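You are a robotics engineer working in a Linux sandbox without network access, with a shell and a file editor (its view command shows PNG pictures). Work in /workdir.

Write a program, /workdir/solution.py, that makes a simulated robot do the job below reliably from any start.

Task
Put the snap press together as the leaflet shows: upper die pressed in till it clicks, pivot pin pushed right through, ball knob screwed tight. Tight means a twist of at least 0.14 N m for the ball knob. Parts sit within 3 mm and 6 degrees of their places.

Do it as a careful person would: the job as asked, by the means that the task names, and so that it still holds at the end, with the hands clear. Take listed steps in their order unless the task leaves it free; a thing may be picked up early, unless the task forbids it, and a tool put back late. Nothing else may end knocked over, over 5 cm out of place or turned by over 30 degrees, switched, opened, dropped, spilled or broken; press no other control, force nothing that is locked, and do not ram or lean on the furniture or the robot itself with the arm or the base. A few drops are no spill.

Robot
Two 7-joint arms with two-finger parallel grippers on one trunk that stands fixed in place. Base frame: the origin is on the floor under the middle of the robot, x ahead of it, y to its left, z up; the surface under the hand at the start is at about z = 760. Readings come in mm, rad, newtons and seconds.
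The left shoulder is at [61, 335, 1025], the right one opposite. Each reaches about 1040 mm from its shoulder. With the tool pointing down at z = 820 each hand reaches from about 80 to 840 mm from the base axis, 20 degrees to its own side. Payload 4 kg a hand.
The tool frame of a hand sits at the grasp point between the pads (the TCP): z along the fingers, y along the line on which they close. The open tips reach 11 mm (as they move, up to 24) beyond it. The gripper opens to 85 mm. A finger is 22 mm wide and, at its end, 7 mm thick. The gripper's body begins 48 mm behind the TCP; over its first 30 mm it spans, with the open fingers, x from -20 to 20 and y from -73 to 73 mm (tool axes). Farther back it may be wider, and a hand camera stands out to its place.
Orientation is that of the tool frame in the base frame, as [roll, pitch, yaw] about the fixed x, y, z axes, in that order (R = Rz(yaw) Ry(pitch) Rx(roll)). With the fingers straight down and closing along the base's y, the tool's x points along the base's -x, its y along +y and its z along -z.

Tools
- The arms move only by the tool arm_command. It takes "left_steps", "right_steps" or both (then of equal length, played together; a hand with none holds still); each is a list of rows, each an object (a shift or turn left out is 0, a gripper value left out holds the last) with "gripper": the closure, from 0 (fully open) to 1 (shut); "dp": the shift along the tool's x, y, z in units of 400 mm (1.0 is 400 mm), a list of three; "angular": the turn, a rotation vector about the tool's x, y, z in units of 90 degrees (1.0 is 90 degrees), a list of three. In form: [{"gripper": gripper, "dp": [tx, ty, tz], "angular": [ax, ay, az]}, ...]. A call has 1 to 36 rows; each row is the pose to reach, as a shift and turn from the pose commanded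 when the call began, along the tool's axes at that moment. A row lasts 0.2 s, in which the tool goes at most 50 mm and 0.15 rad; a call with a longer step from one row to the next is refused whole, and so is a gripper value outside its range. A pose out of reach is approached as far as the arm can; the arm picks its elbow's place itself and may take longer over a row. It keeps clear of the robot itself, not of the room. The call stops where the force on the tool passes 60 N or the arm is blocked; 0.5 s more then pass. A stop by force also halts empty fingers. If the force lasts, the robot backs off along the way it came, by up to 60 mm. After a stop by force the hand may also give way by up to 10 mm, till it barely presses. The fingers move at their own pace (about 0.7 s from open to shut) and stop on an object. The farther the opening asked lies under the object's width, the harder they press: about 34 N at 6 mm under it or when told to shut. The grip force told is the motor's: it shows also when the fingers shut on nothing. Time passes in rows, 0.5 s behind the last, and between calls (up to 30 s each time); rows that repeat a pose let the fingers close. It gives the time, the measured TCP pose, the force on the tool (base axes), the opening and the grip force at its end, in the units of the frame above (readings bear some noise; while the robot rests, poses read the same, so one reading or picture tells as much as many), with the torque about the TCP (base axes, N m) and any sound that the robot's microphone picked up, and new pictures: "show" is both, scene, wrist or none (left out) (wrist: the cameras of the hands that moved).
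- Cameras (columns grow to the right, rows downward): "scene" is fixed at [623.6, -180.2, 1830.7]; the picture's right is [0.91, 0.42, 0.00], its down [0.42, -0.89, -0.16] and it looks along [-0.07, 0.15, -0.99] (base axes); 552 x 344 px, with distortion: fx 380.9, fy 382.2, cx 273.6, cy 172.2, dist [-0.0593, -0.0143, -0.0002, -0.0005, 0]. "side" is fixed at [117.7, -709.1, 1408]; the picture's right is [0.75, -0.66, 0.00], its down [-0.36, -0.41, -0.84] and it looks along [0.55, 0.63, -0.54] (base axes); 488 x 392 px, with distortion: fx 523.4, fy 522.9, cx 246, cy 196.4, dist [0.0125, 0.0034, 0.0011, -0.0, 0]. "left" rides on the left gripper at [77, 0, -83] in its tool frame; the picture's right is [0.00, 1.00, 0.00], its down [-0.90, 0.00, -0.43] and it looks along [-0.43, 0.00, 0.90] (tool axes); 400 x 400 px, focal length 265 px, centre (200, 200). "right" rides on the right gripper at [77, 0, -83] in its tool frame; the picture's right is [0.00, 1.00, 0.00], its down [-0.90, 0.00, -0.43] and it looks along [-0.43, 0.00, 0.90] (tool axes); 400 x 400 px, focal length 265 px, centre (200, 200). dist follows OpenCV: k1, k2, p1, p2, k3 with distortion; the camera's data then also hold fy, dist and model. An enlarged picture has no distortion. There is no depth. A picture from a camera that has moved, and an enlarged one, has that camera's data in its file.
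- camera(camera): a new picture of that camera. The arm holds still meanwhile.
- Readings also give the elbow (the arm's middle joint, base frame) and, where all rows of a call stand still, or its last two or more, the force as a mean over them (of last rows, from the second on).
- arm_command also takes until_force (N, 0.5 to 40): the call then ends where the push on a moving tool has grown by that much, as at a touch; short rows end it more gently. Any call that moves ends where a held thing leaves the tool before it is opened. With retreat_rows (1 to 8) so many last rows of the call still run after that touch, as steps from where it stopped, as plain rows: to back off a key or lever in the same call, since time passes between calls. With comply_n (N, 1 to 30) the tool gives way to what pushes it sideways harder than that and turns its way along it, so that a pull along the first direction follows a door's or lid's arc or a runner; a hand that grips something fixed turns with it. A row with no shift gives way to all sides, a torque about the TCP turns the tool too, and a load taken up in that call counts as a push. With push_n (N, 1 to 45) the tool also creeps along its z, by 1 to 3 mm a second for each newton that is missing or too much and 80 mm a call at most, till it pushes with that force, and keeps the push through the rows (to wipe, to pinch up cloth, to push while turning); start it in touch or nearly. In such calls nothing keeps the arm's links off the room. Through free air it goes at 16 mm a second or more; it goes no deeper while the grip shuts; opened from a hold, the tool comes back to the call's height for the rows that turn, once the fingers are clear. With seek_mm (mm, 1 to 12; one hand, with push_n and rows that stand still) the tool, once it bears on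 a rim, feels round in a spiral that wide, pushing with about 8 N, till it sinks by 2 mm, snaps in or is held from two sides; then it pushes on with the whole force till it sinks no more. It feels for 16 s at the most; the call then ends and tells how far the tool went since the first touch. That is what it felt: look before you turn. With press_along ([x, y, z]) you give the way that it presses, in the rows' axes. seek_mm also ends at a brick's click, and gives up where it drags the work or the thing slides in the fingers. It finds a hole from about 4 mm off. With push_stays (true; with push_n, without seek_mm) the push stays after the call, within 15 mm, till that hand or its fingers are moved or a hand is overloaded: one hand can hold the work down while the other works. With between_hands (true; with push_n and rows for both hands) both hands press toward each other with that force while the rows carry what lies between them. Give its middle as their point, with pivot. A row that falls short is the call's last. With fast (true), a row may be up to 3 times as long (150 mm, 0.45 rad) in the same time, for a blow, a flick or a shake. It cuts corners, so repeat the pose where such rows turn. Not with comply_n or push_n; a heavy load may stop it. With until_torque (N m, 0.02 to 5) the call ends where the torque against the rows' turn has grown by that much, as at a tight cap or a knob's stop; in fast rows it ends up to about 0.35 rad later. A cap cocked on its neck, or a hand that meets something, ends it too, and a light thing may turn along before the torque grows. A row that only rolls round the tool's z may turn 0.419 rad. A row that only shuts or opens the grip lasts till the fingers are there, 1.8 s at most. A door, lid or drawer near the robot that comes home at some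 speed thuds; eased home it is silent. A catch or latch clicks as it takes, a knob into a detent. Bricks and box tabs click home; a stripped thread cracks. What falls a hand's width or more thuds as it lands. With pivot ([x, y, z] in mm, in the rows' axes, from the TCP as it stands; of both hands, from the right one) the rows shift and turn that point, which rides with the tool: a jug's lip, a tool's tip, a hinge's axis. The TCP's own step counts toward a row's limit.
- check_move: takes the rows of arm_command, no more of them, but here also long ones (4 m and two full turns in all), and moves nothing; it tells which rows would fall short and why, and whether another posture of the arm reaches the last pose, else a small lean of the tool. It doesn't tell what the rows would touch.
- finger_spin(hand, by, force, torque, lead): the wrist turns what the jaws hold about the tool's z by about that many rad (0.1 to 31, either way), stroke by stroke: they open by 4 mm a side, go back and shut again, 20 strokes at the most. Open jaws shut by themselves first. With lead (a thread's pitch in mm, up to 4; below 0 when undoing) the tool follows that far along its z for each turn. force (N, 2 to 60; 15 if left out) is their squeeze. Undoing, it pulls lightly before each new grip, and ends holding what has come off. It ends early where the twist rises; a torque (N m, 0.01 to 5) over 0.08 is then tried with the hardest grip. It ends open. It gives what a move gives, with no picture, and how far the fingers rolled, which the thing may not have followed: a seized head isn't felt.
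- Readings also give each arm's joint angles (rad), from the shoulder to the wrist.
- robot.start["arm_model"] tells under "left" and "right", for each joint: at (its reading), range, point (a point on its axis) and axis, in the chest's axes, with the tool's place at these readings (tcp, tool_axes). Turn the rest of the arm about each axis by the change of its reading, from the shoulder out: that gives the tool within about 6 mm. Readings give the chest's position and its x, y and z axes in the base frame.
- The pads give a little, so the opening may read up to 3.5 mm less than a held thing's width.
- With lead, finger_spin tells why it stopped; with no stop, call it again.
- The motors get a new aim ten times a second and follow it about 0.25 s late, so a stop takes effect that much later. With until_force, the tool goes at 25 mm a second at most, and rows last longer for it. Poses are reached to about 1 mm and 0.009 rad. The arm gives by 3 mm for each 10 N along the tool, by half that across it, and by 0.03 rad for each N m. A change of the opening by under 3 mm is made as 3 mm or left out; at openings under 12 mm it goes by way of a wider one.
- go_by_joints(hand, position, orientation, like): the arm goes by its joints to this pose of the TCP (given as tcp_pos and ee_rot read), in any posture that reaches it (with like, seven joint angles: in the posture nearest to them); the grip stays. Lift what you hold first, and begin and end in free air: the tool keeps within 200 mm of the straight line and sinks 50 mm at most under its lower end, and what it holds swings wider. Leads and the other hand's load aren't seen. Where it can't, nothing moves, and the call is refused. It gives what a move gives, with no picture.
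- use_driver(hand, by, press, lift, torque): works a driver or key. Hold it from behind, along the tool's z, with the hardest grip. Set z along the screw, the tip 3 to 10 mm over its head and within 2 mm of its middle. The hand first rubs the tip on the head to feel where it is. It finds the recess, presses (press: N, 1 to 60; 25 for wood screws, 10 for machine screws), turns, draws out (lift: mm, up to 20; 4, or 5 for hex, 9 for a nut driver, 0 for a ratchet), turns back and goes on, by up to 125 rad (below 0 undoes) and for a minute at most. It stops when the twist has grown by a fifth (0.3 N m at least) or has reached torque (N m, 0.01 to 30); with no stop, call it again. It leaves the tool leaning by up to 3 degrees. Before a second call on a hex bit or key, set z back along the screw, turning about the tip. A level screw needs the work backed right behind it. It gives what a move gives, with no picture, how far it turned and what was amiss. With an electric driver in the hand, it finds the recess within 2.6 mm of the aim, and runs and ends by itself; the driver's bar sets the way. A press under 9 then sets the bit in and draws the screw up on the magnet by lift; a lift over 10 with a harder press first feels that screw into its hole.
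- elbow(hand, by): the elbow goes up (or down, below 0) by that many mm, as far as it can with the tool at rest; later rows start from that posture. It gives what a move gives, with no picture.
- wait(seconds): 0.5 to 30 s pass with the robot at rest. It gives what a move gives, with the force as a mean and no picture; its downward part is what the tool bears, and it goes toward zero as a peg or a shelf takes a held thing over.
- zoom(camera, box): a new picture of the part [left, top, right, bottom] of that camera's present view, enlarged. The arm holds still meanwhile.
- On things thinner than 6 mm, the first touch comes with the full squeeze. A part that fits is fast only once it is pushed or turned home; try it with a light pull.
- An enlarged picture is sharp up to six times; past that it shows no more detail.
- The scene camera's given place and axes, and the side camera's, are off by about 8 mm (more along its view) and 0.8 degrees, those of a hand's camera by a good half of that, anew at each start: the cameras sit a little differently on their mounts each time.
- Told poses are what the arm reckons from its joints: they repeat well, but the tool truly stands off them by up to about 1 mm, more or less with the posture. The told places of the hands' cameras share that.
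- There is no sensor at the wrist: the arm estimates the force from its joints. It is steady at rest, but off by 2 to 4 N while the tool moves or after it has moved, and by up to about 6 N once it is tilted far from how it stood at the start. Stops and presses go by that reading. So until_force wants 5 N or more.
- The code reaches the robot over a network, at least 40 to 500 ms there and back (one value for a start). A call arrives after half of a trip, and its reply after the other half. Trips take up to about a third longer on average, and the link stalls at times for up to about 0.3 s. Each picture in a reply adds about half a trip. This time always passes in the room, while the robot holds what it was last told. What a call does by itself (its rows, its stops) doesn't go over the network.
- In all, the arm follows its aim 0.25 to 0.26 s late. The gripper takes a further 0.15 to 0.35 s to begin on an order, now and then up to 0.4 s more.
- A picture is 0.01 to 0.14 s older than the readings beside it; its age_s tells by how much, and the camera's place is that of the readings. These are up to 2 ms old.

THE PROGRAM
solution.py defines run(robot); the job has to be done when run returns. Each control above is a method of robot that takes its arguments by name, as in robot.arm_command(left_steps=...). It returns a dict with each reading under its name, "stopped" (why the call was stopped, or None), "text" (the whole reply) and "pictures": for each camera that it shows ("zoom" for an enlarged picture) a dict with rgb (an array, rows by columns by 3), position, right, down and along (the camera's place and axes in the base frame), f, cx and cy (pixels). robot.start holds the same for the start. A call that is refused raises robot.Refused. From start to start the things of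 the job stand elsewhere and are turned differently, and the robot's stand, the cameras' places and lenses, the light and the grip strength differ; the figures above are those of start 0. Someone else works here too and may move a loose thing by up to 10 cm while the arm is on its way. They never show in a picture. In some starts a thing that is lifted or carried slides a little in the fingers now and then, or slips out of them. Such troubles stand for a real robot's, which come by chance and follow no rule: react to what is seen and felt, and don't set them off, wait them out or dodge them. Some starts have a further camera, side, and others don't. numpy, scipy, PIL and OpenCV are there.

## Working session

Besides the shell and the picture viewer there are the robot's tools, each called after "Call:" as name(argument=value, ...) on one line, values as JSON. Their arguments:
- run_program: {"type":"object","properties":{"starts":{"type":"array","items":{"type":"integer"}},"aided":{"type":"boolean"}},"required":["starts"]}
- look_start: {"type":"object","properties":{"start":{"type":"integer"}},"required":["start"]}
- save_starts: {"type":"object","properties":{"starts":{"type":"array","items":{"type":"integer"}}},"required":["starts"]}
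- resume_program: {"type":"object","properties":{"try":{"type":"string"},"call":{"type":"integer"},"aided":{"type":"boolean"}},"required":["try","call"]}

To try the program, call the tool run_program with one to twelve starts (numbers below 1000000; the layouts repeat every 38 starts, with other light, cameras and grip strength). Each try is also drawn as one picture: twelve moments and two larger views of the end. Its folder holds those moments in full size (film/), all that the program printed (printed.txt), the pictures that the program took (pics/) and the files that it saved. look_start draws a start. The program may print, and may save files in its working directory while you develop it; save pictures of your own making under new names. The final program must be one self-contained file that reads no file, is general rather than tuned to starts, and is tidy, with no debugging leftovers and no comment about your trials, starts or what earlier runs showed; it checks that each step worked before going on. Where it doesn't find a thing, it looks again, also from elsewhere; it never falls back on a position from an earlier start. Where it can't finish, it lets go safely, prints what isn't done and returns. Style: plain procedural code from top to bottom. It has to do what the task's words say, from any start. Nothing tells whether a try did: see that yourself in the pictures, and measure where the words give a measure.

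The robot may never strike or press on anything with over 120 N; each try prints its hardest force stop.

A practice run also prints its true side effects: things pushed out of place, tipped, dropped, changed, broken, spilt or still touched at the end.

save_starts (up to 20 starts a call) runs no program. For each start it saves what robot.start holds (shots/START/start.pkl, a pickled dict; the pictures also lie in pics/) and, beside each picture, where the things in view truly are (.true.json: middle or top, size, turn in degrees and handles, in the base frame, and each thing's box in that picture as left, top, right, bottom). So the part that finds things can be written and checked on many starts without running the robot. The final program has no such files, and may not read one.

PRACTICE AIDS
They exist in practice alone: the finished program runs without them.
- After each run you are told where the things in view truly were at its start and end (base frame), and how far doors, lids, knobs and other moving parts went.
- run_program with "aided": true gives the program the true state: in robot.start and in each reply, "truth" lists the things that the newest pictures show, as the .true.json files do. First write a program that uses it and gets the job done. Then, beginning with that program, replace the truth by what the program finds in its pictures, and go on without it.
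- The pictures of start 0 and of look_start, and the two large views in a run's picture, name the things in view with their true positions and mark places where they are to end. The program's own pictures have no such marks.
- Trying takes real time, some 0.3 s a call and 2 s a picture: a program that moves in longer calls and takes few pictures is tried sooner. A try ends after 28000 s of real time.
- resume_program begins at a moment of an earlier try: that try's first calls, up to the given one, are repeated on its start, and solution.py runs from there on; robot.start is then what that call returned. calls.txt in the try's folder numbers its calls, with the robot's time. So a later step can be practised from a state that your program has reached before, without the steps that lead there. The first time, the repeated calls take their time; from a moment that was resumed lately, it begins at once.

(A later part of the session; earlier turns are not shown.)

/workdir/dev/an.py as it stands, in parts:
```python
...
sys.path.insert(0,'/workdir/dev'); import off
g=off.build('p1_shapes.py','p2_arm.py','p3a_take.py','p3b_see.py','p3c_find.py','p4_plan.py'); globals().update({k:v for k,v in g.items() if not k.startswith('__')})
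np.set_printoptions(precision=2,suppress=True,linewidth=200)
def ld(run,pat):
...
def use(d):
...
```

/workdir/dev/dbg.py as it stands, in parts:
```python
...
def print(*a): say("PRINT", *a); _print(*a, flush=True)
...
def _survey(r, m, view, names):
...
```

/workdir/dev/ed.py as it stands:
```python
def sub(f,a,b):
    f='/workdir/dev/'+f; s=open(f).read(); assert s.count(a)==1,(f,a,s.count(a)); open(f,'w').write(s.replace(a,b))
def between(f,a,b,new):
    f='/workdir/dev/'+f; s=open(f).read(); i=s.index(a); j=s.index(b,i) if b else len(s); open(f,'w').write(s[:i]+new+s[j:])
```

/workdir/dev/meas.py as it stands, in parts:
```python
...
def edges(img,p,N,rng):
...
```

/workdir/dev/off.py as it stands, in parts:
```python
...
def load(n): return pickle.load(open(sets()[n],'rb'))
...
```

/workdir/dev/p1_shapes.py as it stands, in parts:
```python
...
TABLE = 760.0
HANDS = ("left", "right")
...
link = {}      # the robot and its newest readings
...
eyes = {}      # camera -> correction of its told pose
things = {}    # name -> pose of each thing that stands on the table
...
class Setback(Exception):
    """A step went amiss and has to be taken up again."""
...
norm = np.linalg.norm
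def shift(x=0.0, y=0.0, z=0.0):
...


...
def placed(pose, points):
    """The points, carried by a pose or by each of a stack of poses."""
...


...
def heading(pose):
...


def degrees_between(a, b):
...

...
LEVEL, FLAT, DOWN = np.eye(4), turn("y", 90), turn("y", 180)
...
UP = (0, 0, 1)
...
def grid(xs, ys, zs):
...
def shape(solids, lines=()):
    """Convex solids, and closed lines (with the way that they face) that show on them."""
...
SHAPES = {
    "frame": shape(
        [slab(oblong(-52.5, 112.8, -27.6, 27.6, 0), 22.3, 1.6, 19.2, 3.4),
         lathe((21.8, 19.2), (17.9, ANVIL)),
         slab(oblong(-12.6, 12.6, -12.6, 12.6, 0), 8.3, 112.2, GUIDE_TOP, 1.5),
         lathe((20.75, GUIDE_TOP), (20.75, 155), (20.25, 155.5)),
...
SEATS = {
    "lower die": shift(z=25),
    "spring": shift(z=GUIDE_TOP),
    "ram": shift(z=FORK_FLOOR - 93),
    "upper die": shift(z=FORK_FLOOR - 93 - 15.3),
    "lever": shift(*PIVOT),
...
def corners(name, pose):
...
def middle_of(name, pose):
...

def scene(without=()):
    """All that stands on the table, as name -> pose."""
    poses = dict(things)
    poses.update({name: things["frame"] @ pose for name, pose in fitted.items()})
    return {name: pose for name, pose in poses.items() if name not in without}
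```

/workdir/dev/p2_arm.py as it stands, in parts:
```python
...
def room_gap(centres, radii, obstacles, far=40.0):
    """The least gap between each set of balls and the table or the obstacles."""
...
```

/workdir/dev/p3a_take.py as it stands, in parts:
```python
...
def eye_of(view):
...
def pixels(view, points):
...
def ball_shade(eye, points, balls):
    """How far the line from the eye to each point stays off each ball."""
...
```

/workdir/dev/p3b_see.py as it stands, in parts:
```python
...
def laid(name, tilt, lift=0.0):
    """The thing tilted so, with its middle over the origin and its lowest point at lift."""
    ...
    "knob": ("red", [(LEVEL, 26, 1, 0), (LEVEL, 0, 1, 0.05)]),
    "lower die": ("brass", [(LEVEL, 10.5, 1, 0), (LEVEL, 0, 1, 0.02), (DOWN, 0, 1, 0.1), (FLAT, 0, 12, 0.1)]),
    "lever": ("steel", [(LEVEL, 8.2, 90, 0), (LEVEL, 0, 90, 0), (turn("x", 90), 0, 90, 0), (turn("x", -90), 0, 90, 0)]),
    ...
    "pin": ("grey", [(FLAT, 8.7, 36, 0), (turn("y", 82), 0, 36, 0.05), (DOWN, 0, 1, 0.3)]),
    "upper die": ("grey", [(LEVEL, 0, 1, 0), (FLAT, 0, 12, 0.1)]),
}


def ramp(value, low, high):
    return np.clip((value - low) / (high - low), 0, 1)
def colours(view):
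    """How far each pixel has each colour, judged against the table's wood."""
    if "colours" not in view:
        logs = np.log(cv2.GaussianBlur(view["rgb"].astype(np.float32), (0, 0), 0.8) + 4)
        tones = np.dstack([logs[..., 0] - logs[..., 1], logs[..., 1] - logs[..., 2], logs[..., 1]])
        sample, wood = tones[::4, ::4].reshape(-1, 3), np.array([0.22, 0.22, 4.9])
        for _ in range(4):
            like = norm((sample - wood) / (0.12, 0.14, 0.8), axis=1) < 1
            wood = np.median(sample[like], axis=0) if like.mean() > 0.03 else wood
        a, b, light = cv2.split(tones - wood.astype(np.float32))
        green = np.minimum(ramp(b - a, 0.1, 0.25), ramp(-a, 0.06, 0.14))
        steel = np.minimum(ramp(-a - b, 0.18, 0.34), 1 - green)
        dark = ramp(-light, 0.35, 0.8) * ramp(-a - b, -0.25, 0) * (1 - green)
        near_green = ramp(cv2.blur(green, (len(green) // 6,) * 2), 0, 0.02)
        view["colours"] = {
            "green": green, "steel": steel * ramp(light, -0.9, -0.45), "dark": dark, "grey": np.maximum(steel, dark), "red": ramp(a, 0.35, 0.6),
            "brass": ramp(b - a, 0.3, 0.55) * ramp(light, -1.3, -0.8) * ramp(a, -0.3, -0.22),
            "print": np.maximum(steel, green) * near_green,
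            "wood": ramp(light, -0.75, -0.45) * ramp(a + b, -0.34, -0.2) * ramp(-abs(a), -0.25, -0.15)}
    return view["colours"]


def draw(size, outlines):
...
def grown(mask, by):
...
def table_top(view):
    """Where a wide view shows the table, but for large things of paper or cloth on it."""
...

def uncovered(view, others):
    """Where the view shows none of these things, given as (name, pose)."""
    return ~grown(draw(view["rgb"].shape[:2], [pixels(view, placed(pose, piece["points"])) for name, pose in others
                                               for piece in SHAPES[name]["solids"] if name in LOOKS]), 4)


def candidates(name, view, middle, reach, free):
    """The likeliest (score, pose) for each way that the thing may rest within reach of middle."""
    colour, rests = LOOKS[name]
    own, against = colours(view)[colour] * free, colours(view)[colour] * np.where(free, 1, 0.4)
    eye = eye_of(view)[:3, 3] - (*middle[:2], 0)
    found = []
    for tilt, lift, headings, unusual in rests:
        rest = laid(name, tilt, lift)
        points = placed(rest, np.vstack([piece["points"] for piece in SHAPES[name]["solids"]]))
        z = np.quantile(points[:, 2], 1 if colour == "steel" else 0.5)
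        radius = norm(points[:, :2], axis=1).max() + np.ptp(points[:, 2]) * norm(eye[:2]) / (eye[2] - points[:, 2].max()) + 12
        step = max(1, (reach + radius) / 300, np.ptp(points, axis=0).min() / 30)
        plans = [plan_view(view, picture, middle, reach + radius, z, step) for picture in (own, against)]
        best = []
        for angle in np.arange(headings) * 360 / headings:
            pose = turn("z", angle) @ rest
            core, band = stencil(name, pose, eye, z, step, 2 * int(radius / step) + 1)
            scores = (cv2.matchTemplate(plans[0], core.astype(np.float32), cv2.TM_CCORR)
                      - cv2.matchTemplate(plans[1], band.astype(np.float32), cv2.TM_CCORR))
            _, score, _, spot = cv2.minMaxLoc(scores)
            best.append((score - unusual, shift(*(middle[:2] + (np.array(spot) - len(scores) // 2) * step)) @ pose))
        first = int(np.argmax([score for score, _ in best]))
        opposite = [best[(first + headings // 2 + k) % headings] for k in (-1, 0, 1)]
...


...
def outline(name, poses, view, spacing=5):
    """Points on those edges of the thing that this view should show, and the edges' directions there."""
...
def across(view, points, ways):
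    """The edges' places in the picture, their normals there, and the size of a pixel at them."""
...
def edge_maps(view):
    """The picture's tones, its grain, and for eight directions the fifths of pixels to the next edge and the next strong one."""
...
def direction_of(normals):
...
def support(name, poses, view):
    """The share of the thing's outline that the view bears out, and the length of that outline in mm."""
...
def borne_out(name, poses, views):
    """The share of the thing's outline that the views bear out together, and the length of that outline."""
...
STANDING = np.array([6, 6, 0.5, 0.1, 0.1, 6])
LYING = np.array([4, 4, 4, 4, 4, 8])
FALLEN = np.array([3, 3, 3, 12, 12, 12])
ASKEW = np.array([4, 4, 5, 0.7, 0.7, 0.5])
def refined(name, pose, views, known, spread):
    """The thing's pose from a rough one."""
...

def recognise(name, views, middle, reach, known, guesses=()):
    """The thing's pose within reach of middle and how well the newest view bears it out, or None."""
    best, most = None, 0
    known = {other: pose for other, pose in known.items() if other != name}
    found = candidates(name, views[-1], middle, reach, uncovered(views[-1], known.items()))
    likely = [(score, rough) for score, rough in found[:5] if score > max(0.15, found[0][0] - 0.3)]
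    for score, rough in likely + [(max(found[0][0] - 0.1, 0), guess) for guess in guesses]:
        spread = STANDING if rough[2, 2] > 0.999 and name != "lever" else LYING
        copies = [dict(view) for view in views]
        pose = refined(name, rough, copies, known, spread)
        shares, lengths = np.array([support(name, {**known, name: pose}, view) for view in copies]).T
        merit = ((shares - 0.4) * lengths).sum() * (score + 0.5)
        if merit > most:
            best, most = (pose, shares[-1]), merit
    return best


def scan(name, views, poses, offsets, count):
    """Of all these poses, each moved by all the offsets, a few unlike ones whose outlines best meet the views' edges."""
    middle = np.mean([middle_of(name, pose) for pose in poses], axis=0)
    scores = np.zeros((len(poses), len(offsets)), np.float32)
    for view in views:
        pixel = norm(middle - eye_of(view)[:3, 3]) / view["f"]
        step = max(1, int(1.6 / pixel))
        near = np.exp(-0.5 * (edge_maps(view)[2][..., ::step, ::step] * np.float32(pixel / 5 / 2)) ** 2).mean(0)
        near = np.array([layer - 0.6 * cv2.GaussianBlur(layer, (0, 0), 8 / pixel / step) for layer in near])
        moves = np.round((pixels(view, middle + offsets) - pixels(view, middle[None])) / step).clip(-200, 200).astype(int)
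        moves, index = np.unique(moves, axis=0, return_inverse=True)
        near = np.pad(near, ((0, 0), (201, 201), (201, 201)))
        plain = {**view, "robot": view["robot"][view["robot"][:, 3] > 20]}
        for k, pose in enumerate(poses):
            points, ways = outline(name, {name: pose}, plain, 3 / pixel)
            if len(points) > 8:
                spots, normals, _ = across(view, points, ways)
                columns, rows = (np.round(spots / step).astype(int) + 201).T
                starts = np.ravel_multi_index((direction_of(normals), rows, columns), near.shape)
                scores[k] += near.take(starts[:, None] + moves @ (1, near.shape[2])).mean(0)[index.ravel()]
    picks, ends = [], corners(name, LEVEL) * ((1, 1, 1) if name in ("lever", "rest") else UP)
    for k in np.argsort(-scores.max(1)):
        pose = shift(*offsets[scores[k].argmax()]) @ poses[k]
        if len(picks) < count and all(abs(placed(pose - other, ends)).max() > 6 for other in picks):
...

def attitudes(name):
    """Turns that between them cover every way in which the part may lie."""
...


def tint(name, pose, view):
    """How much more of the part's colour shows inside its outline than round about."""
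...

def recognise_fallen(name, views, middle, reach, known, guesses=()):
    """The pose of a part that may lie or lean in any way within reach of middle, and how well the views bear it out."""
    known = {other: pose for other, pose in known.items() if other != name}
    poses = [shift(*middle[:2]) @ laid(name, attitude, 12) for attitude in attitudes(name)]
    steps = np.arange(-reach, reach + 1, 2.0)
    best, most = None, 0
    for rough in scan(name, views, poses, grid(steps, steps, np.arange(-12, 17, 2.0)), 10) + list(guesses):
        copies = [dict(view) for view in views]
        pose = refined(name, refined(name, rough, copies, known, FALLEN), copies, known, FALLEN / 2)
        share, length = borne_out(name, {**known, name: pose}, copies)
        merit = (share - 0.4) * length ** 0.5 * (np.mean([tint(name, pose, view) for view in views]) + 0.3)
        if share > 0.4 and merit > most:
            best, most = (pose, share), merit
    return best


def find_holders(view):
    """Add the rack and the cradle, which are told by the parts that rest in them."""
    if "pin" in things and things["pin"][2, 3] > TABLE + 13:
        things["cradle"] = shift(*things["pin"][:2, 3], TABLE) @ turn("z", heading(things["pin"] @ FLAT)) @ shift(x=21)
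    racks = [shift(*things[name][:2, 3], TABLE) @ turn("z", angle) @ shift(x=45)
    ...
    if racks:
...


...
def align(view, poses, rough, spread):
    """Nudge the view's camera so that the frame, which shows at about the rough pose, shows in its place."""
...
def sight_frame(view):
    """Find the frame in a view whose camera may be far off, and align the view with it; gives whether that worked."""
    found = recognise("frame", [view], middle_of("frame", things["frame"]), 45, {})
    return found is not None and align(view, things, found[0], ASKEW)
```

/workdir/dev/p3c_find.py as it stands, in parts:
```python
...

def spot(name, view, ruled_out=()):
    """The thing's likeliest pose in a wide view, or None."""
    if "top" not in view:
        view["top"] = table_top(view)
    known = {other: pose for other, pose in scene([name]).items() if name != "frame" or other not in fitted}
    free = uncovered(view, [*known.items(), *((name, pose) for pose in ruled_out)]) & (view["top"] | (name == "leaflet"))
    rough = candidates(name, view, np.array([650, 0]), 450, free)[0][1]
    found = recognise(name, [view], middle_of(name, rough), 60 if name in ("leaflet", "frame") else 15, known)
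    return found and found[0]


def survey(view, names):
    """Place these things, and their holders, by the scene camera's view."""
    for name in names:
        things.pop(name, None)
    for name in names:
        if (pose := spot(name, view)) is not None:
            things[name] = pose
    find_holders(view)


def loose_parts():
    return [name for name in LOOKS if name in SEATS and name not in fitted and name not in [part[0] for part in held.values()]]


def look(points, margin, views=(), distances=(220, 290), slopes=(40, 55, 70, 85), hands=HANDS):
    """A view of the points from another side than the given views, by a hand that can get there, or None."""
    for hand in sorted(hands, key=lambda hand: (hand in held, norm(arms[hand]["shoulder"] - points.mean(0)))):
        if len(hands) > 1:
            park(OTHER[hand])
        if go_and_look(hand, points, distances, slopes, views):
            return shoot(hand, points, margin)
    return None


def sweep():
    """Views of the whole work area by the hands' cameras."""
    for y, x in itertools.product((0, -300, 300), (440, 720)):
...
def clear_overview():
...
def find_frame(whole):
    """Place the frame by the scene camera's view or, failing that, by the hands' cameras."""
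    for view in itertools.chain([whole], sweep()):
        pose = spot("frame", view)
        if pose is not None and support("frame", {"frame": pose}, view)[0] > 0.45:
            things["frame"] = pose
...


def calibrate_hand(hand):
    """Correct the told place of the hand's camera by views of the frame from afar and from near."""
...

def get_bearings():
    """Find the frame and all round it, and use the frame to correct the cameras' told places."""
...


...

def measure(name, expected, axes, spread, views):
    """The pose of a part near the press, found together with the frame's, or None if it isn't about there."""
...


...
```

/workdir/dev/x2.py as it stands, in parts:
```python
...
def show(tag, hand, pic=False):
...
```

```bash
cd /workdir/dev; cat > /tmp/e1.py <<'E'
import sys; sys.path.insert(0,'/workdir/dev')
from ed import *
f='p3b_see.py'
sub(f,'''    "upper die": ("grey", [(LEVEL, 0, 1, 0), (FLAT, 0, 12, 0.1)]),
}
''','''    "upper die": ("grey", [(LEVEL, 0, 1, 0), (FLAT, 0, 12, 0.1)]),
    "rest": ("beech", [(LEVEL, 0, 60, 0)]),
}
HOLDERS = ("rack", "cradle", "rest")
''')
sub(f,'''            "print": np.maximum(steel, green) * near_green,
''','''            "print": np.maximum(steel, green) * near_green, "beech": ramp(b - a, 0.03, 0.09) * ramp(light, -0.6, -0.35) * (1 - green),
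''')
between(f,'def uncovered(','def candidates(','''def covered(view, poses):
    """Where the view shows these things, given as (name, pose)."""
    return grown(draw(view["rgb"].shape[:2], [pixels(view, placed(pose, piece["points"])) for name, pose in poses
                                              for piece in SHAPES[name]["solids"]]), 4)


def rivals(name, poses):
    """Those of the things, as (name, pose), in whose place this one can't show. A part may rest in a holder."""
    return [(other, pose) for other, pose in poses.items() if other != name and (name in HOLDERS or other not in HOLDERS)]


''')
between(f,'def recognise(','def attitudes(','''def recognise(name, views, middle, reach, known, guesses=()):
    """The pose of a thing that rests in a plain way within reach of middle, and how well the views bear it out."""
    best, most = (None, 0), 0
    found = candidates(name, views[-1], middle, reach, ~covered(views[-1], rivals(name, known)))
    likely = [(score, rough) for score, rough in found[:5] if score > max(0.15, found[0][0] - 0.3)]
    for score, rough in likely + [(max(found[0][0] - 0.1, 0), guess) for guess in guesses]:
        spread = STANDING if rough[2, 2] > 0.999 and name != "lever" else LYING
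        copies = [dict(view) for view in views]
        pose = refined(name, rough, copies, known, spread)
        share, length = borne_out(name, {**known, name: pose}, copies)
        merit = (share - 0.4) * length * (score + 0.5)
        if merit > most:
            best, most = (pose, share), merit
    return best


def scan(name, views, poses, offsets, count):
    """Of all these poses, each moved by all the offsets, a few unlike ones whose outlines best meet the views' edges."""
    middle, layouts, found = middle_of(name, poses[0]), [], []
    for view in views:
        pixel = norm(middle - eye_of(view)[:3, 3]) / view["f"]
        step = max(1, int(1.6 / pixel))
        near = np.exp(-0.5 * (edge_maps(view)[2][..., ::step, ::step] * np.float32(pixel / 5 / 2)) ** 2).mean(0)
        near = np.pad([layer - 0.6 * cv2.GaussianBlur(layer, (0, 0), 8 / pixel / step) for layer in near], ((0, 0), (201, 201), (201, 201)))
        moves = np.round((pixels(view, middle + offsets) - pixels(view, middle[None])) / step).clip(-200, 200).astype(int)
        moves, index = np.unique(moves @ (1, near.shape[2]), return_inverse=True)
        layouts.append(({**view, "robot": view["robot"][view["robot"][:, 3] > 20]}, pixel, step, near, moves, index))
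    for pose in poses:
        scores = np.where(lowest(name, pose) + offsets[:, 2] > TABLE - 3, 0.0, -9.0)
        for view, pixel, step, near, moves, index in layouts:
            points, ways = outline(name, {name: pose}, view, 3 / pixel)
            if len(points) > 8:
                spots, normals, _ = across(view, points, ways)
                columns, rows = (np.round(spots / step).astype(int) + 201).T
                scores += near.take(np.ravel_multi_index((direction_of(normals), rows, columns), near.shape)[:, None] + moves).mean(0)[index]
        found.append((scores.max(), shift(*offsets[scores.argmax()]) @ pose))
    picks, ends = [], corners(name, LEVEL) * (1 if name == "lever" else UP)
    for _, pose in sorted(found, key=lambda entry: -entry[0]):
        if len(picks) < count and all(abs(placed(pose - other, ends)).max() > 6 for other in picks):
            picks.append(pose)
    return picks


''')
between(f,'def recognise_fallen(','def find_holders(','''def recognise_fallen(name, views, middle, reach, known, guesses=()):
    """The pose of a part that may lie or lean in any way within reach of middle, and how well the views bear it out."""
    centre, size = np.r_[middle[:2], TABLE + 25], np.ptp(corners(name, LEVEL), axis=0)
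    steps = np.arange(-reach, reach + 1, 2.0)
    offsets = grid(steps, steps, np.arange(-20, 50, 2.0))
    gaps = room_gap((centre + offsets)[:, None], np.zeros(1), known)
    offsets = offsets[(gaps < max(size) / 2 + 4) & (gaps > -2)]
    poses = [shift(*centre) @ attitude @ shift(*-middle_of(name, LEVEL)) for attitude in attitudes(name)]
    best, most = (None, 0), 0
    for rough in scan(name, views, poses, offsets, 10) + list(guesses):
        copies = [dict(view) for view in views]
        pose = refined(name, refined(name, rough, copies, known, FALLEN), copies, known, FALLEN / 2)
        share, length = borne_out(name, {**known, name: pose}, copies)
        merit = (share - 0.4) * length ** 0.5 * (np.mean([tint(name, pose, view) for view in views]) + 0.3)
        if share > 0.4 and merit > most and lowest(name, pose) > TABLE - 4:
            best, most = (pose, share), merit
    return best


''')
sub(f,'''    found = recognise("frame", [view], middle_of("frame", things["frame"]), 45, {})
    return found is not None and align(view, things, found[0], ASKEW)''','''    pose, share = recognise("frame", [view], middle_of("frame", things["frame"]), 45, {})
    return share > 0 and align(view, things, pose, ASKEW)''')
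sub('p1_shapes.py','''def scene(without=()):''','''def lowest(name, pose):
    return min(placed(pose, piece["points"])[:, 2].min() for piece in SHAPES[name]["solids"])


def scene(without=()):''')

f='p3c_find.py'
between(f,'def spot(','def loose_parts(','''def spot(name, view, ruled_out=()):
    """The thing's likeliest pose in a wide view, and how well the view bears it out."""
    if "top" not in view:
        view["top"] = table_top(view)
    known = {other: pose for other, pose in scene([name]).items() if name != "frame" or other not in fitted}
    free = ~covered(view, rivals(name, known) + [(name, pose) for pose in ruled_out]) & (view["top"] | (name == "leaflet"))
    rough = candidates(name, view, np.array([650, -60]), 520, free)[0][1]
    return recognise(name, [view], middle_of(name, rough), 60 if name in ("leaflet", "frame") else 15, known)


def survey(view, names):
    """Place those of these things that the scene camera's view doesn't show where they were."""
    for name in names:
        before = support(name, scene(), view)[0] if name in things else 0
        if before < 0.6:
            pose, share = spot(name, view)
            if share > before:
                things[name] = pose


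def novelties(view):
    """Points on the table where the scene camera shows something new that no known thing explains, the plainest first."""
    first, eye = link["first view"], eye_of(view)
    ratio = cv2.GaussianBlur(np.log((view["rgb"] + np.float32(12)) / (first["rgb"] + np.float32(12))), (0, 0), 1.2)
    broad = cv2.medianBlur((cv2.resize(ratio, None, fx=0.25, fy=0.25) * 100 + 128).clip(0, 255).astype(np.uint8), 21)
    ratio -= (cv2.resize(broad, ratio.shape[1::-1]) - np.float32(128)) / 100
    new = ramp(norm(ratio, axis=2), 0.2, 0.5) * ramp(sum(colours(view)[colour] for colour in ("grey", "red", "brass")), 0, 0.5)
    new *= ~covered(view, [(name, pose) for name, pose in scene().items() if name in SEATS])
    _, labels, _, middles = cv2.connectedComponentsWithStats((cv2.GaussianBlur(new, (0, 0), 4) > 0.2).astype(np.uint8))
    rays = np.c_[(middles[1:] + 0.5 - view["centre"]) / view["f"], np.ones(len(middles) - 1)] @ eye[:3, :3].T
    points = eye[:3, 3] + rays * (TABLE + 15 - eye[2, 3]) / rays[:, 2:]
    sizes = np.bincount(labels.ravel(), new.ravel())[1:] * ((eye[2, 3] - TABLE) / view["f"]) ** 2
    sizes *= (ball_shade(eye[:3, 3], points, np.r_[view["robot"], first["robot"]]).min(1) > 25) & (points[:, 0] > 150)
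    return [points[k] for k in np.argsort(-sizes)[:3] if sizes[k] > 50]


''')
sub(f,'''        pose = spot("frame", view)
        if pose is not None and support("frame", {"frame": pose}, view)[0] > 0.45:''','''        pose, share = spot("frame", view)
        if share > 0.45:''')
between(f,'def get_bearings(','def measure(','''def survey_all(view, names):
    survey(view, names + loose_parts())
    find_holders(view)
    survey(view, ["rest"])


def get_bearings():
    """Find the frame and all round it, and use the frame to correct the cameras' told places."""
    whole = clear_overview()
    things.clear()
    survey_all(whole, ["leaflet", "frame"])
    if "frame" not in things or support("frame", things, whole)[0] < 0.45:
        find_frame(whole)
    for hand in HANDS:
        calibrate_hand(hand)
    if sight_frame(whole):
        eyes["scene"], whole["nudge"] = eyes["scene"] @ whole["nudge"], LEVEL
    for name in set(things) - {"frame"}:
        del things[name]
    survey_all(whole, ["leaflet"])
    link["first view"] = {key: whole[key] for key in ("rgb", "robot")}
    link["places"] = np.array([middle_of(name, things[name])[:2] for name in things if name != "leaflet"])


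def examine(name, guess):
    """Look for the part round a guessed pose from two sides, or three if it lies in an odd way; gives whether it is there."""
    views, pose, share = [], guess, 0
    things[name] = guess
    for finder, enough in ((recognise, 1), (recognise, 0.8), (recognise_fallen, 0.75)):
        close = share > 0.6 and finder is recognise
        views += filter(None, [look(corners(name, pose if close else guess), 45 if close else 70, views)])
        if views:
            pose, share = finder(name, views, middle_of(name, guess), 40, scene([name]), [pose if share else guess])
        if share > enough:
            break
    else:
        del things[name]
        return False
    things[name] = pose
    for other in [other for other in things if other not in (name, "frame", "leaflet", "lever")]:
        if norm(things[other][:2, 3] - middle_of(name, pose)[:2]) < 90:
            seen = refined(other, things[other], views, scene([other]), STANDING / 3)
            if borne_out(other, {**scene(), other: seen}, views)[0] > 0.7:
                things[other] = seen
    return True


def leads(name):
    """Poses round which the part may be: where it was last seen, then what the scene camera shows, then the hands' cameras."""
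    if name in things:
        yield things[name]
    whole, ruled_out = clear_overview(), []
    survey(whole, [other for other in loose_parts() if other != name])
    for point in novelties(whole):
        pose, share = recognise(name, [whole], point, 60 if name == "lever" else 15, scene())
        yield pose if share > 0.7 else shift(*point[:2]) @ laid(name, LEVEL)
    for view in itertools.chain([whole] * 2, sweep()):
        pose, share = spot(name, view, ruled_out)
        if share:
            ruled_out.append(pose)
            yield pose


def locate(name):
    if not any(examine(name, guess) for guess in leads(name)):
        raise Setback(f"the {name} was not found")


''')
E
python3 /tmp/e1.py; cat > t3.py <<'E'
import sys,time; sys.path.insert(0,'/workdir/dev')
from an import *
import off,cv2,glob,pickle
for n,ks,name in ((38,('v25','v37'),'upper die'),(39,('v28',),'upper die'),(42,('v15','v29'),'upper die'),(45,('v12',),'ram'),(40,('v09',),'spring')):
    f=lambda k:pickle.load(open(glob.glob(f'/workdir/runs/026_start{n}/{k}_survey.pkl')[0],'rb'))
    a=f('v02'); link['first view']=a['views'][0]
    for k in ks:
        b=f(k); use(b); v=b['views'][0]; things.pop(name,None)
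        t=time.time(); P=novelties(v)
        print(n,k,b['truth'][name]['centre'],[(p[:2].round(),round(recognise(name,[v],p,15,scene())[1],2)) for p in P],'%.1fs'%(time.time()-t))
E
python3 t3.py
cat > t4.py <<'E'
import sys,time; sys.path.insert(0,'/workdir/dev')
from an import *
import off,cv2,glob,pickle
for n in (38,39,40,41,42,43,44,45,47,48,49):
    d=pickle.load(open(f'/workdir/runs/026_start{n}/v02_survey.pkl','rb')); use(d); v=d['views'][0]
    t=d['truth'].get('lever rest'); t0=time.time(); P,s=spot('rest',v)
    print(n,t and (t['centre'],t['yaw']%180),s and (P[:3,3].round(),round(heading(P)%180),round(s,2)),'%.1fs'%(time.time()-t0))
E
python3 t4.py
```

```text
38 v25 [568.0, -463.0, 771.0] [(array([ 566., -459.]), np.float64(0.62)), (array([166., 425.]), 0), (array([718.,  91.]), 0)] 2.6s
38 v37 [584.0, -530.0, 771.0] [(array([ 584., -525.]), np.float64(0.6)), (array([166., 425.]), 0), (array([718.,  91.]), 0)] 2.5s
39 v28 [582.0, 99.0, 792.0] [(array([521.,  59.]), 0), (array([627.,   9.]), 0), (array([579.,  85.]), 0)] 0.3s
42 v15 [606.0, 135.0, 772.0] [(array([603., 135.]), np.float64(0.91))] 1.4s
42 v29 [653.0, -31.0, 791.0] [(array([654., -32.]), 0)] 0.2s
45 v12 [746.0, 172.0, 792.0] [(array([758., 170.]), np.float64(0.76))] 2.2s
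40 v09 [644.0, -361.0, 16.0] [(array([715., 307.]), 0)] 0.2s
38 ([469.0, -238.0, 768.0], 92.0) (array([ 473., -241.,  760.]), 92, np.float64(0.79)) 1.8s
39 ([659.0, -172.0, 768.0], 140.0) (array([ 655., -176.,  760.]), 139, np.float64(0.91)) 1.8s
40 ([448.0, -176.0, 768.0], 77.0) (array([ 445., -180.,  760.]), 76, np.float64(0.93)) 1.8s
41 ([459.0, -217.0, 768.0], 50.0) (array([ 461., -213.,  760.]), 50, np.float64(0.86)) 1.9s
42 ([473.0, -272.0, 768.0], 72.0) (array([ 472., -272.,  760.]), 71, np.float64(0.88)) 1.7s
43 ([423.0, -222.0, 768.0], 72.0) (array([ 421., -224.,  760.]), 72, np.float64(0.89)) 2.1s
44 ([373.0, -272.0, 768.0], 72.0) (array([ 374., -273.,  760.]), 72, np.float64(0.88)) 1.8s
45 ([445.0, -268.0, 768.0], 96.0) (array([ 444., -269.,  760.]), 96, np.float64(0.77)) 1.9s
47 ([502.0, -178.0, 768.0], 87.0) (array([ 502., -179.,  760.]), 86, np.float64(0.84)) 1.8s
48 ([430.0, -210.0, 768.0], 72.0) (array([ 431., -208.,  760.]), 72, np.float64(0.8)) 1.9s
49 None (array([ 374., -271.,  760.]), 72, np.float64(0.88)) 2.0s
```

```bash
cd /workdir/dev; sed -i 's/(points\[:, 0\] > 150)/(points[:, 0] > 200)/' p3c_find.py; cat > t2.py <<'E'
import sys,time; sys.path.insert(0,'/workdir/dev')
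from an import *
import off
D=dict(ld('026_start45','v[1-4]*_r_ram')); ims=[]
for k in ('v11_r_ram','v24_r_ram'):
    d=D[k]; use(d); t=time.time(); things.pop('ram',None)
    P,s=recognise_fallen('ram',d['views'],np.array([735,160.]),40,scene())
    print(k,s and (middle_of('ram',P),P[:3,2],round(s,2)),'%.1fs'%(time.time()-t),flush=True)
# true and wrong names on normal views
for n in (41,44):
  for k,d in ld(f'026_start{n}','v*_r_*'):
    name=[x for x in SEATS if x.replace(' ','')==k.split('_r_')[1]][0]
    if name not in d['poses'] or len(d['views'])<2: continue
    use(d); m=middle_of(name,d['poses'][name]); out=[]
    for other in (name,)+{'spring':('upper die','knob'),'upper die':('spring','lower die'),'lower die':('upper die',),'knob':('spring',),'pin':('upper die',),'ram':('pin',)}.get(name,()):
        known={a:b for a,b in scene().items() if a not in (name,other)}; t=time.time()
        P,s=recognise_fallen(other,d['views'],m+(12,-15,0),40,known)
        out.append('%s %.2f'%(other,s)+(' e%.1f a%.0f tint %.2f %.0fs'%(norm(middle_of(other,P)-m),degrees_between(P[:3,2],d['poses'][name][:3,2]),np.mean([tint(other,P,v) for v in d['views']]),time.time()-t) if s else ''))
    print(n,' | '.join(out),flush=True)
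E
timeout 550 python3 t2.py
```

```text
v11_r_ram (array([744.45, 173.2 , 791.5 ]), array([ 0.92,  0.  , -0.39]), np.float64(0.92)) 8.5s
v24_r_ram (array([745.49, 173.42, 791.15]), array([ 0.92,  0.  , -0.4 ]), np.float64(0.8)) 8.0s
41 lower die 0.98 e0.4 a2 tint 0.79 2s | upper die 0.74 e12.3 a4 tint -0.01 2s
41 spring 0.98 e1.2 a180 tint 0.69 2s | upper die 0.83 e6.0 a140 tint 0.41 2s | knob 0.63 e4.7 a84 tint 0.00 2s
41 ram 0.92 e0.7 a0 tint 0.45 9s | pin 0.62 e46.2 a90 tint -0.01 2s
41 upper die 0.98 e1.0 a1 tint 0.89 2s | spring 0.42 e6.9 a5 tint 0.25 2s | lower die 0.65 e1.2 a176 tint 0.00 2s
41 lever 0.92 e0.7 a0 tint 0.67 24s
41 lever 0.91 e3.4 a1 tint 0.88 31s
41 pin 0.89 e0.3 a0 tint 0.73 2s | upper die 0.55 e16.2 a49 tint 0.54 2s
41 knob 0.97 e0.2 a14 tint 0.88 2s | spring 0.72 e4.1 a22 tint -0.00 2s
44 lower die 0.98 e0.2 a2 tint 0.84 2s | upper die 0.77 e12.0 a2 tint -0.00 2s
44 spring 0.97 e1.2 a180 tint 0.72 2s | upper die 0.85 e6.0 a151 tint 0.41 1s | knob 0.76 e4.3 a60 tint 0.00 1s
44 ram 0.94 e0.2 a0 tint 0.45 7s | pin 0.46 e10.7 a175 tint 0.03 1s
44 upper die 0.94 e0.4 a1 tint 0.85 2s | spring 0.00 | lower die 0.58 e2.3 a169 tint 0.00 2s
44 lever 0.94 e0.1 a3 tint 0.64 34s
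44 pin 0.97 e0.1 a0 tint 0.79 1s | upper die 0.57 e17.0 a116 tint 0.61 1s
44 knob 0.98 e0.7 a21 tint 0.90 1s | spring 0.72 e6.2 a133 tint -0.01 1s
```

```bash
cd /workdir/dev; cat x2.py; ls -t x*.py | head -4; grep -v "^\[.*ease" ../runs/029_start39/printed.txt | tail -32 | cut -c1-200; grep -h -B2 "heard.*snap" ../runs/026_start*/printed.txt | grep -v "^--" | cut -c1-110 | tail -30
```

```text
class Done(BaseException): pass
def show(tag, hand, pic=False):
    F = things["frame"][:3, :3].T
    other = OTHER[hand]
    name, carried, _ = held[hand]
    s = "%s %s F %s | top %s F %s" % (tag, dev(name, tool(hand) @ carried), F @ force(hand), (inv(things["frame"]) @ tool(other))[:3, 3], F @ force(other))
    say(s, opening(hand), link[hand + "_finger_force"], link["heard"])
    if pic:
        view = shoot(hand, corners(name, tool(hand) @ carried), 22)
        poses = {**scene(), name: tool(hand) @ carried}
        axes = tool(hand) @ shift(z=tip(22) - 7)
        for part in (1, 0.6, 0.3): poses[name] = snap(name, poses, [view], axes, GRIPPED * part)
        poses = fit([view], poses, {"frame": (things["frame"], FIRM, things["frame"]), name: (axes, GRIPPED, tool(hand) @ carried)}, (1.5, 1, 0.7, 0.5))
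        Q = inv(axes) @ as_told(view, poses[name]) @ inv(tool(hand) @ carried) @ axes
        say("   ", picture("x", [view], poses, ["frame", name]), "in hand", Q[:3, 3], np.degrees(rotation_of(Q)).round(1), "frame", (inv(things["frame"]) @ as_told(view, poses["frame"]))[:3, 3])
def snap_in(hand, name):
    other = OTHER[hand]
    cost, path, angles = plan_touch(other, things["frame"] @ shift(z=FORK_FLOOR + 3), robot_balls(other))
    set_jaws(other, 0)
    go(other, path[0], angles)
    settle(other, path[1], 0.5)
    say("tool z in frame", things["frame"][:3, :3].T @ tool(hand)[:3, 2], "x", things["frame"][:3, :3].T @ tool(hand)[:3, 0], posture(hand), "top", things["frame"][:3, :3].T @ tool(other)[:3, 2])
    show("start", hand, True)
    rest = force(other)
    press(other, (0, 0, -1), 42, push_stays=True)
    side = (force(other) - rest) * (1, 1, 0)
    R = tool(other)[:3, :3]
    follow(other, [shift(*(side / 3) @ R)] * 5, push_n=42, press_along=list(np.array([0, 0, -1.]) @ R), push_stays=True)
    link["heard"] = ""
    settle(hand, aim(hand, 11.5), 0.25)
    settle(hand, aim(hand, 4), 0.4)
    base = aim(hand, 0)
    for n in (15, 20, 24, 28):
        press(hand, UP, n); show("p%d" % n, hand)
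        if "snap" in link["heard"]: break
    press(hand, UP, 2)
    for d, up in ((0, 2), (7, 2), (13, 2), (19, 2), (24, 2), (0, -5), (13, -5)):
        set_jaws(hand, 30)
        settle(hand, raised(base @ shift(z=d), up), 0.4)
        set_jaws(hand, 0)
        z0, f0, out = tool(hand)[2, 3], force(hand)[2], []
        for k in range(14):
            r = follow(hand, [shift(*tool(hand)[:3, :3].T @ (0, 0, 10 if k == 0 else 2))] * 3)
            out.append("%.1f/%.1f" % (tool(hand)[2, 3] - z0, f0 - force(hand)[2]))
            if r["stopped"] or tool(hand)[2, 3] - z0 > 2: break
        say("depth", d, up, opening(hand), link[hand + "_finger_force"], "f0 %.1f" % f0, *out)
        press(hand, UP, 1)
    raise Done
_run2 = run
def run(robot):
    try: _run2(robot)
    except Done: pass
x3.py
x2.py
x1.py
x0.py
[707 1524s]  press l 43 z 981.7 [np.float64(43.1), np.float64(-9.6)]
[708 1530s]  STOPPED arm_command stopped in row 8 (right hand): the arm was blocked; the commanded pose is now
[708 1530s]  TEXT heard: snap
[705 1600s]  press l 25 z 982.5 [np.float64(25.4), np.float64(-14.9)]
[706 1605s]  press r 20 z 857.5 [np.float64(25.5), np.float64(-20.7)]
[707 1610s]  TEXT heard: snap
[486 841s]  press r 12 z 982.0 [np.float64(1.6), np.float64(12.8)]
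[500 867s]  press r 13 z 982.0 [np.float64(2.3), np.float64(12.8)]
[501 871s]  TEXT heard: snap
[394 793s]  press l 25 z 983.3 [np.float64(25.1), np.float64(-14.9)]
[395 797s]  press r 20 z 852.7 [np.float64(25.4), np.float64(-16.6)]
[396 802s]  TEXT heard: snap
[621 1217s]  press r 20 z 851.9 [np.float64(25.2), np.float64(-20.6)]
[622 1223s]  press l 31 z 982.2 [np.float64(31.7), np.float64(-20.8)]
[623 1229s]  TEXT heard: snap
[495 1029s]  press r 20 z 854.6 [np.float64(24.5), np.float64(-18.8)]
[496 1035s]  press l 31 z 981.9 [np.float64(30.7), np.float64(-18.7)]
[497 1042s]  TEXT heard: snap
```

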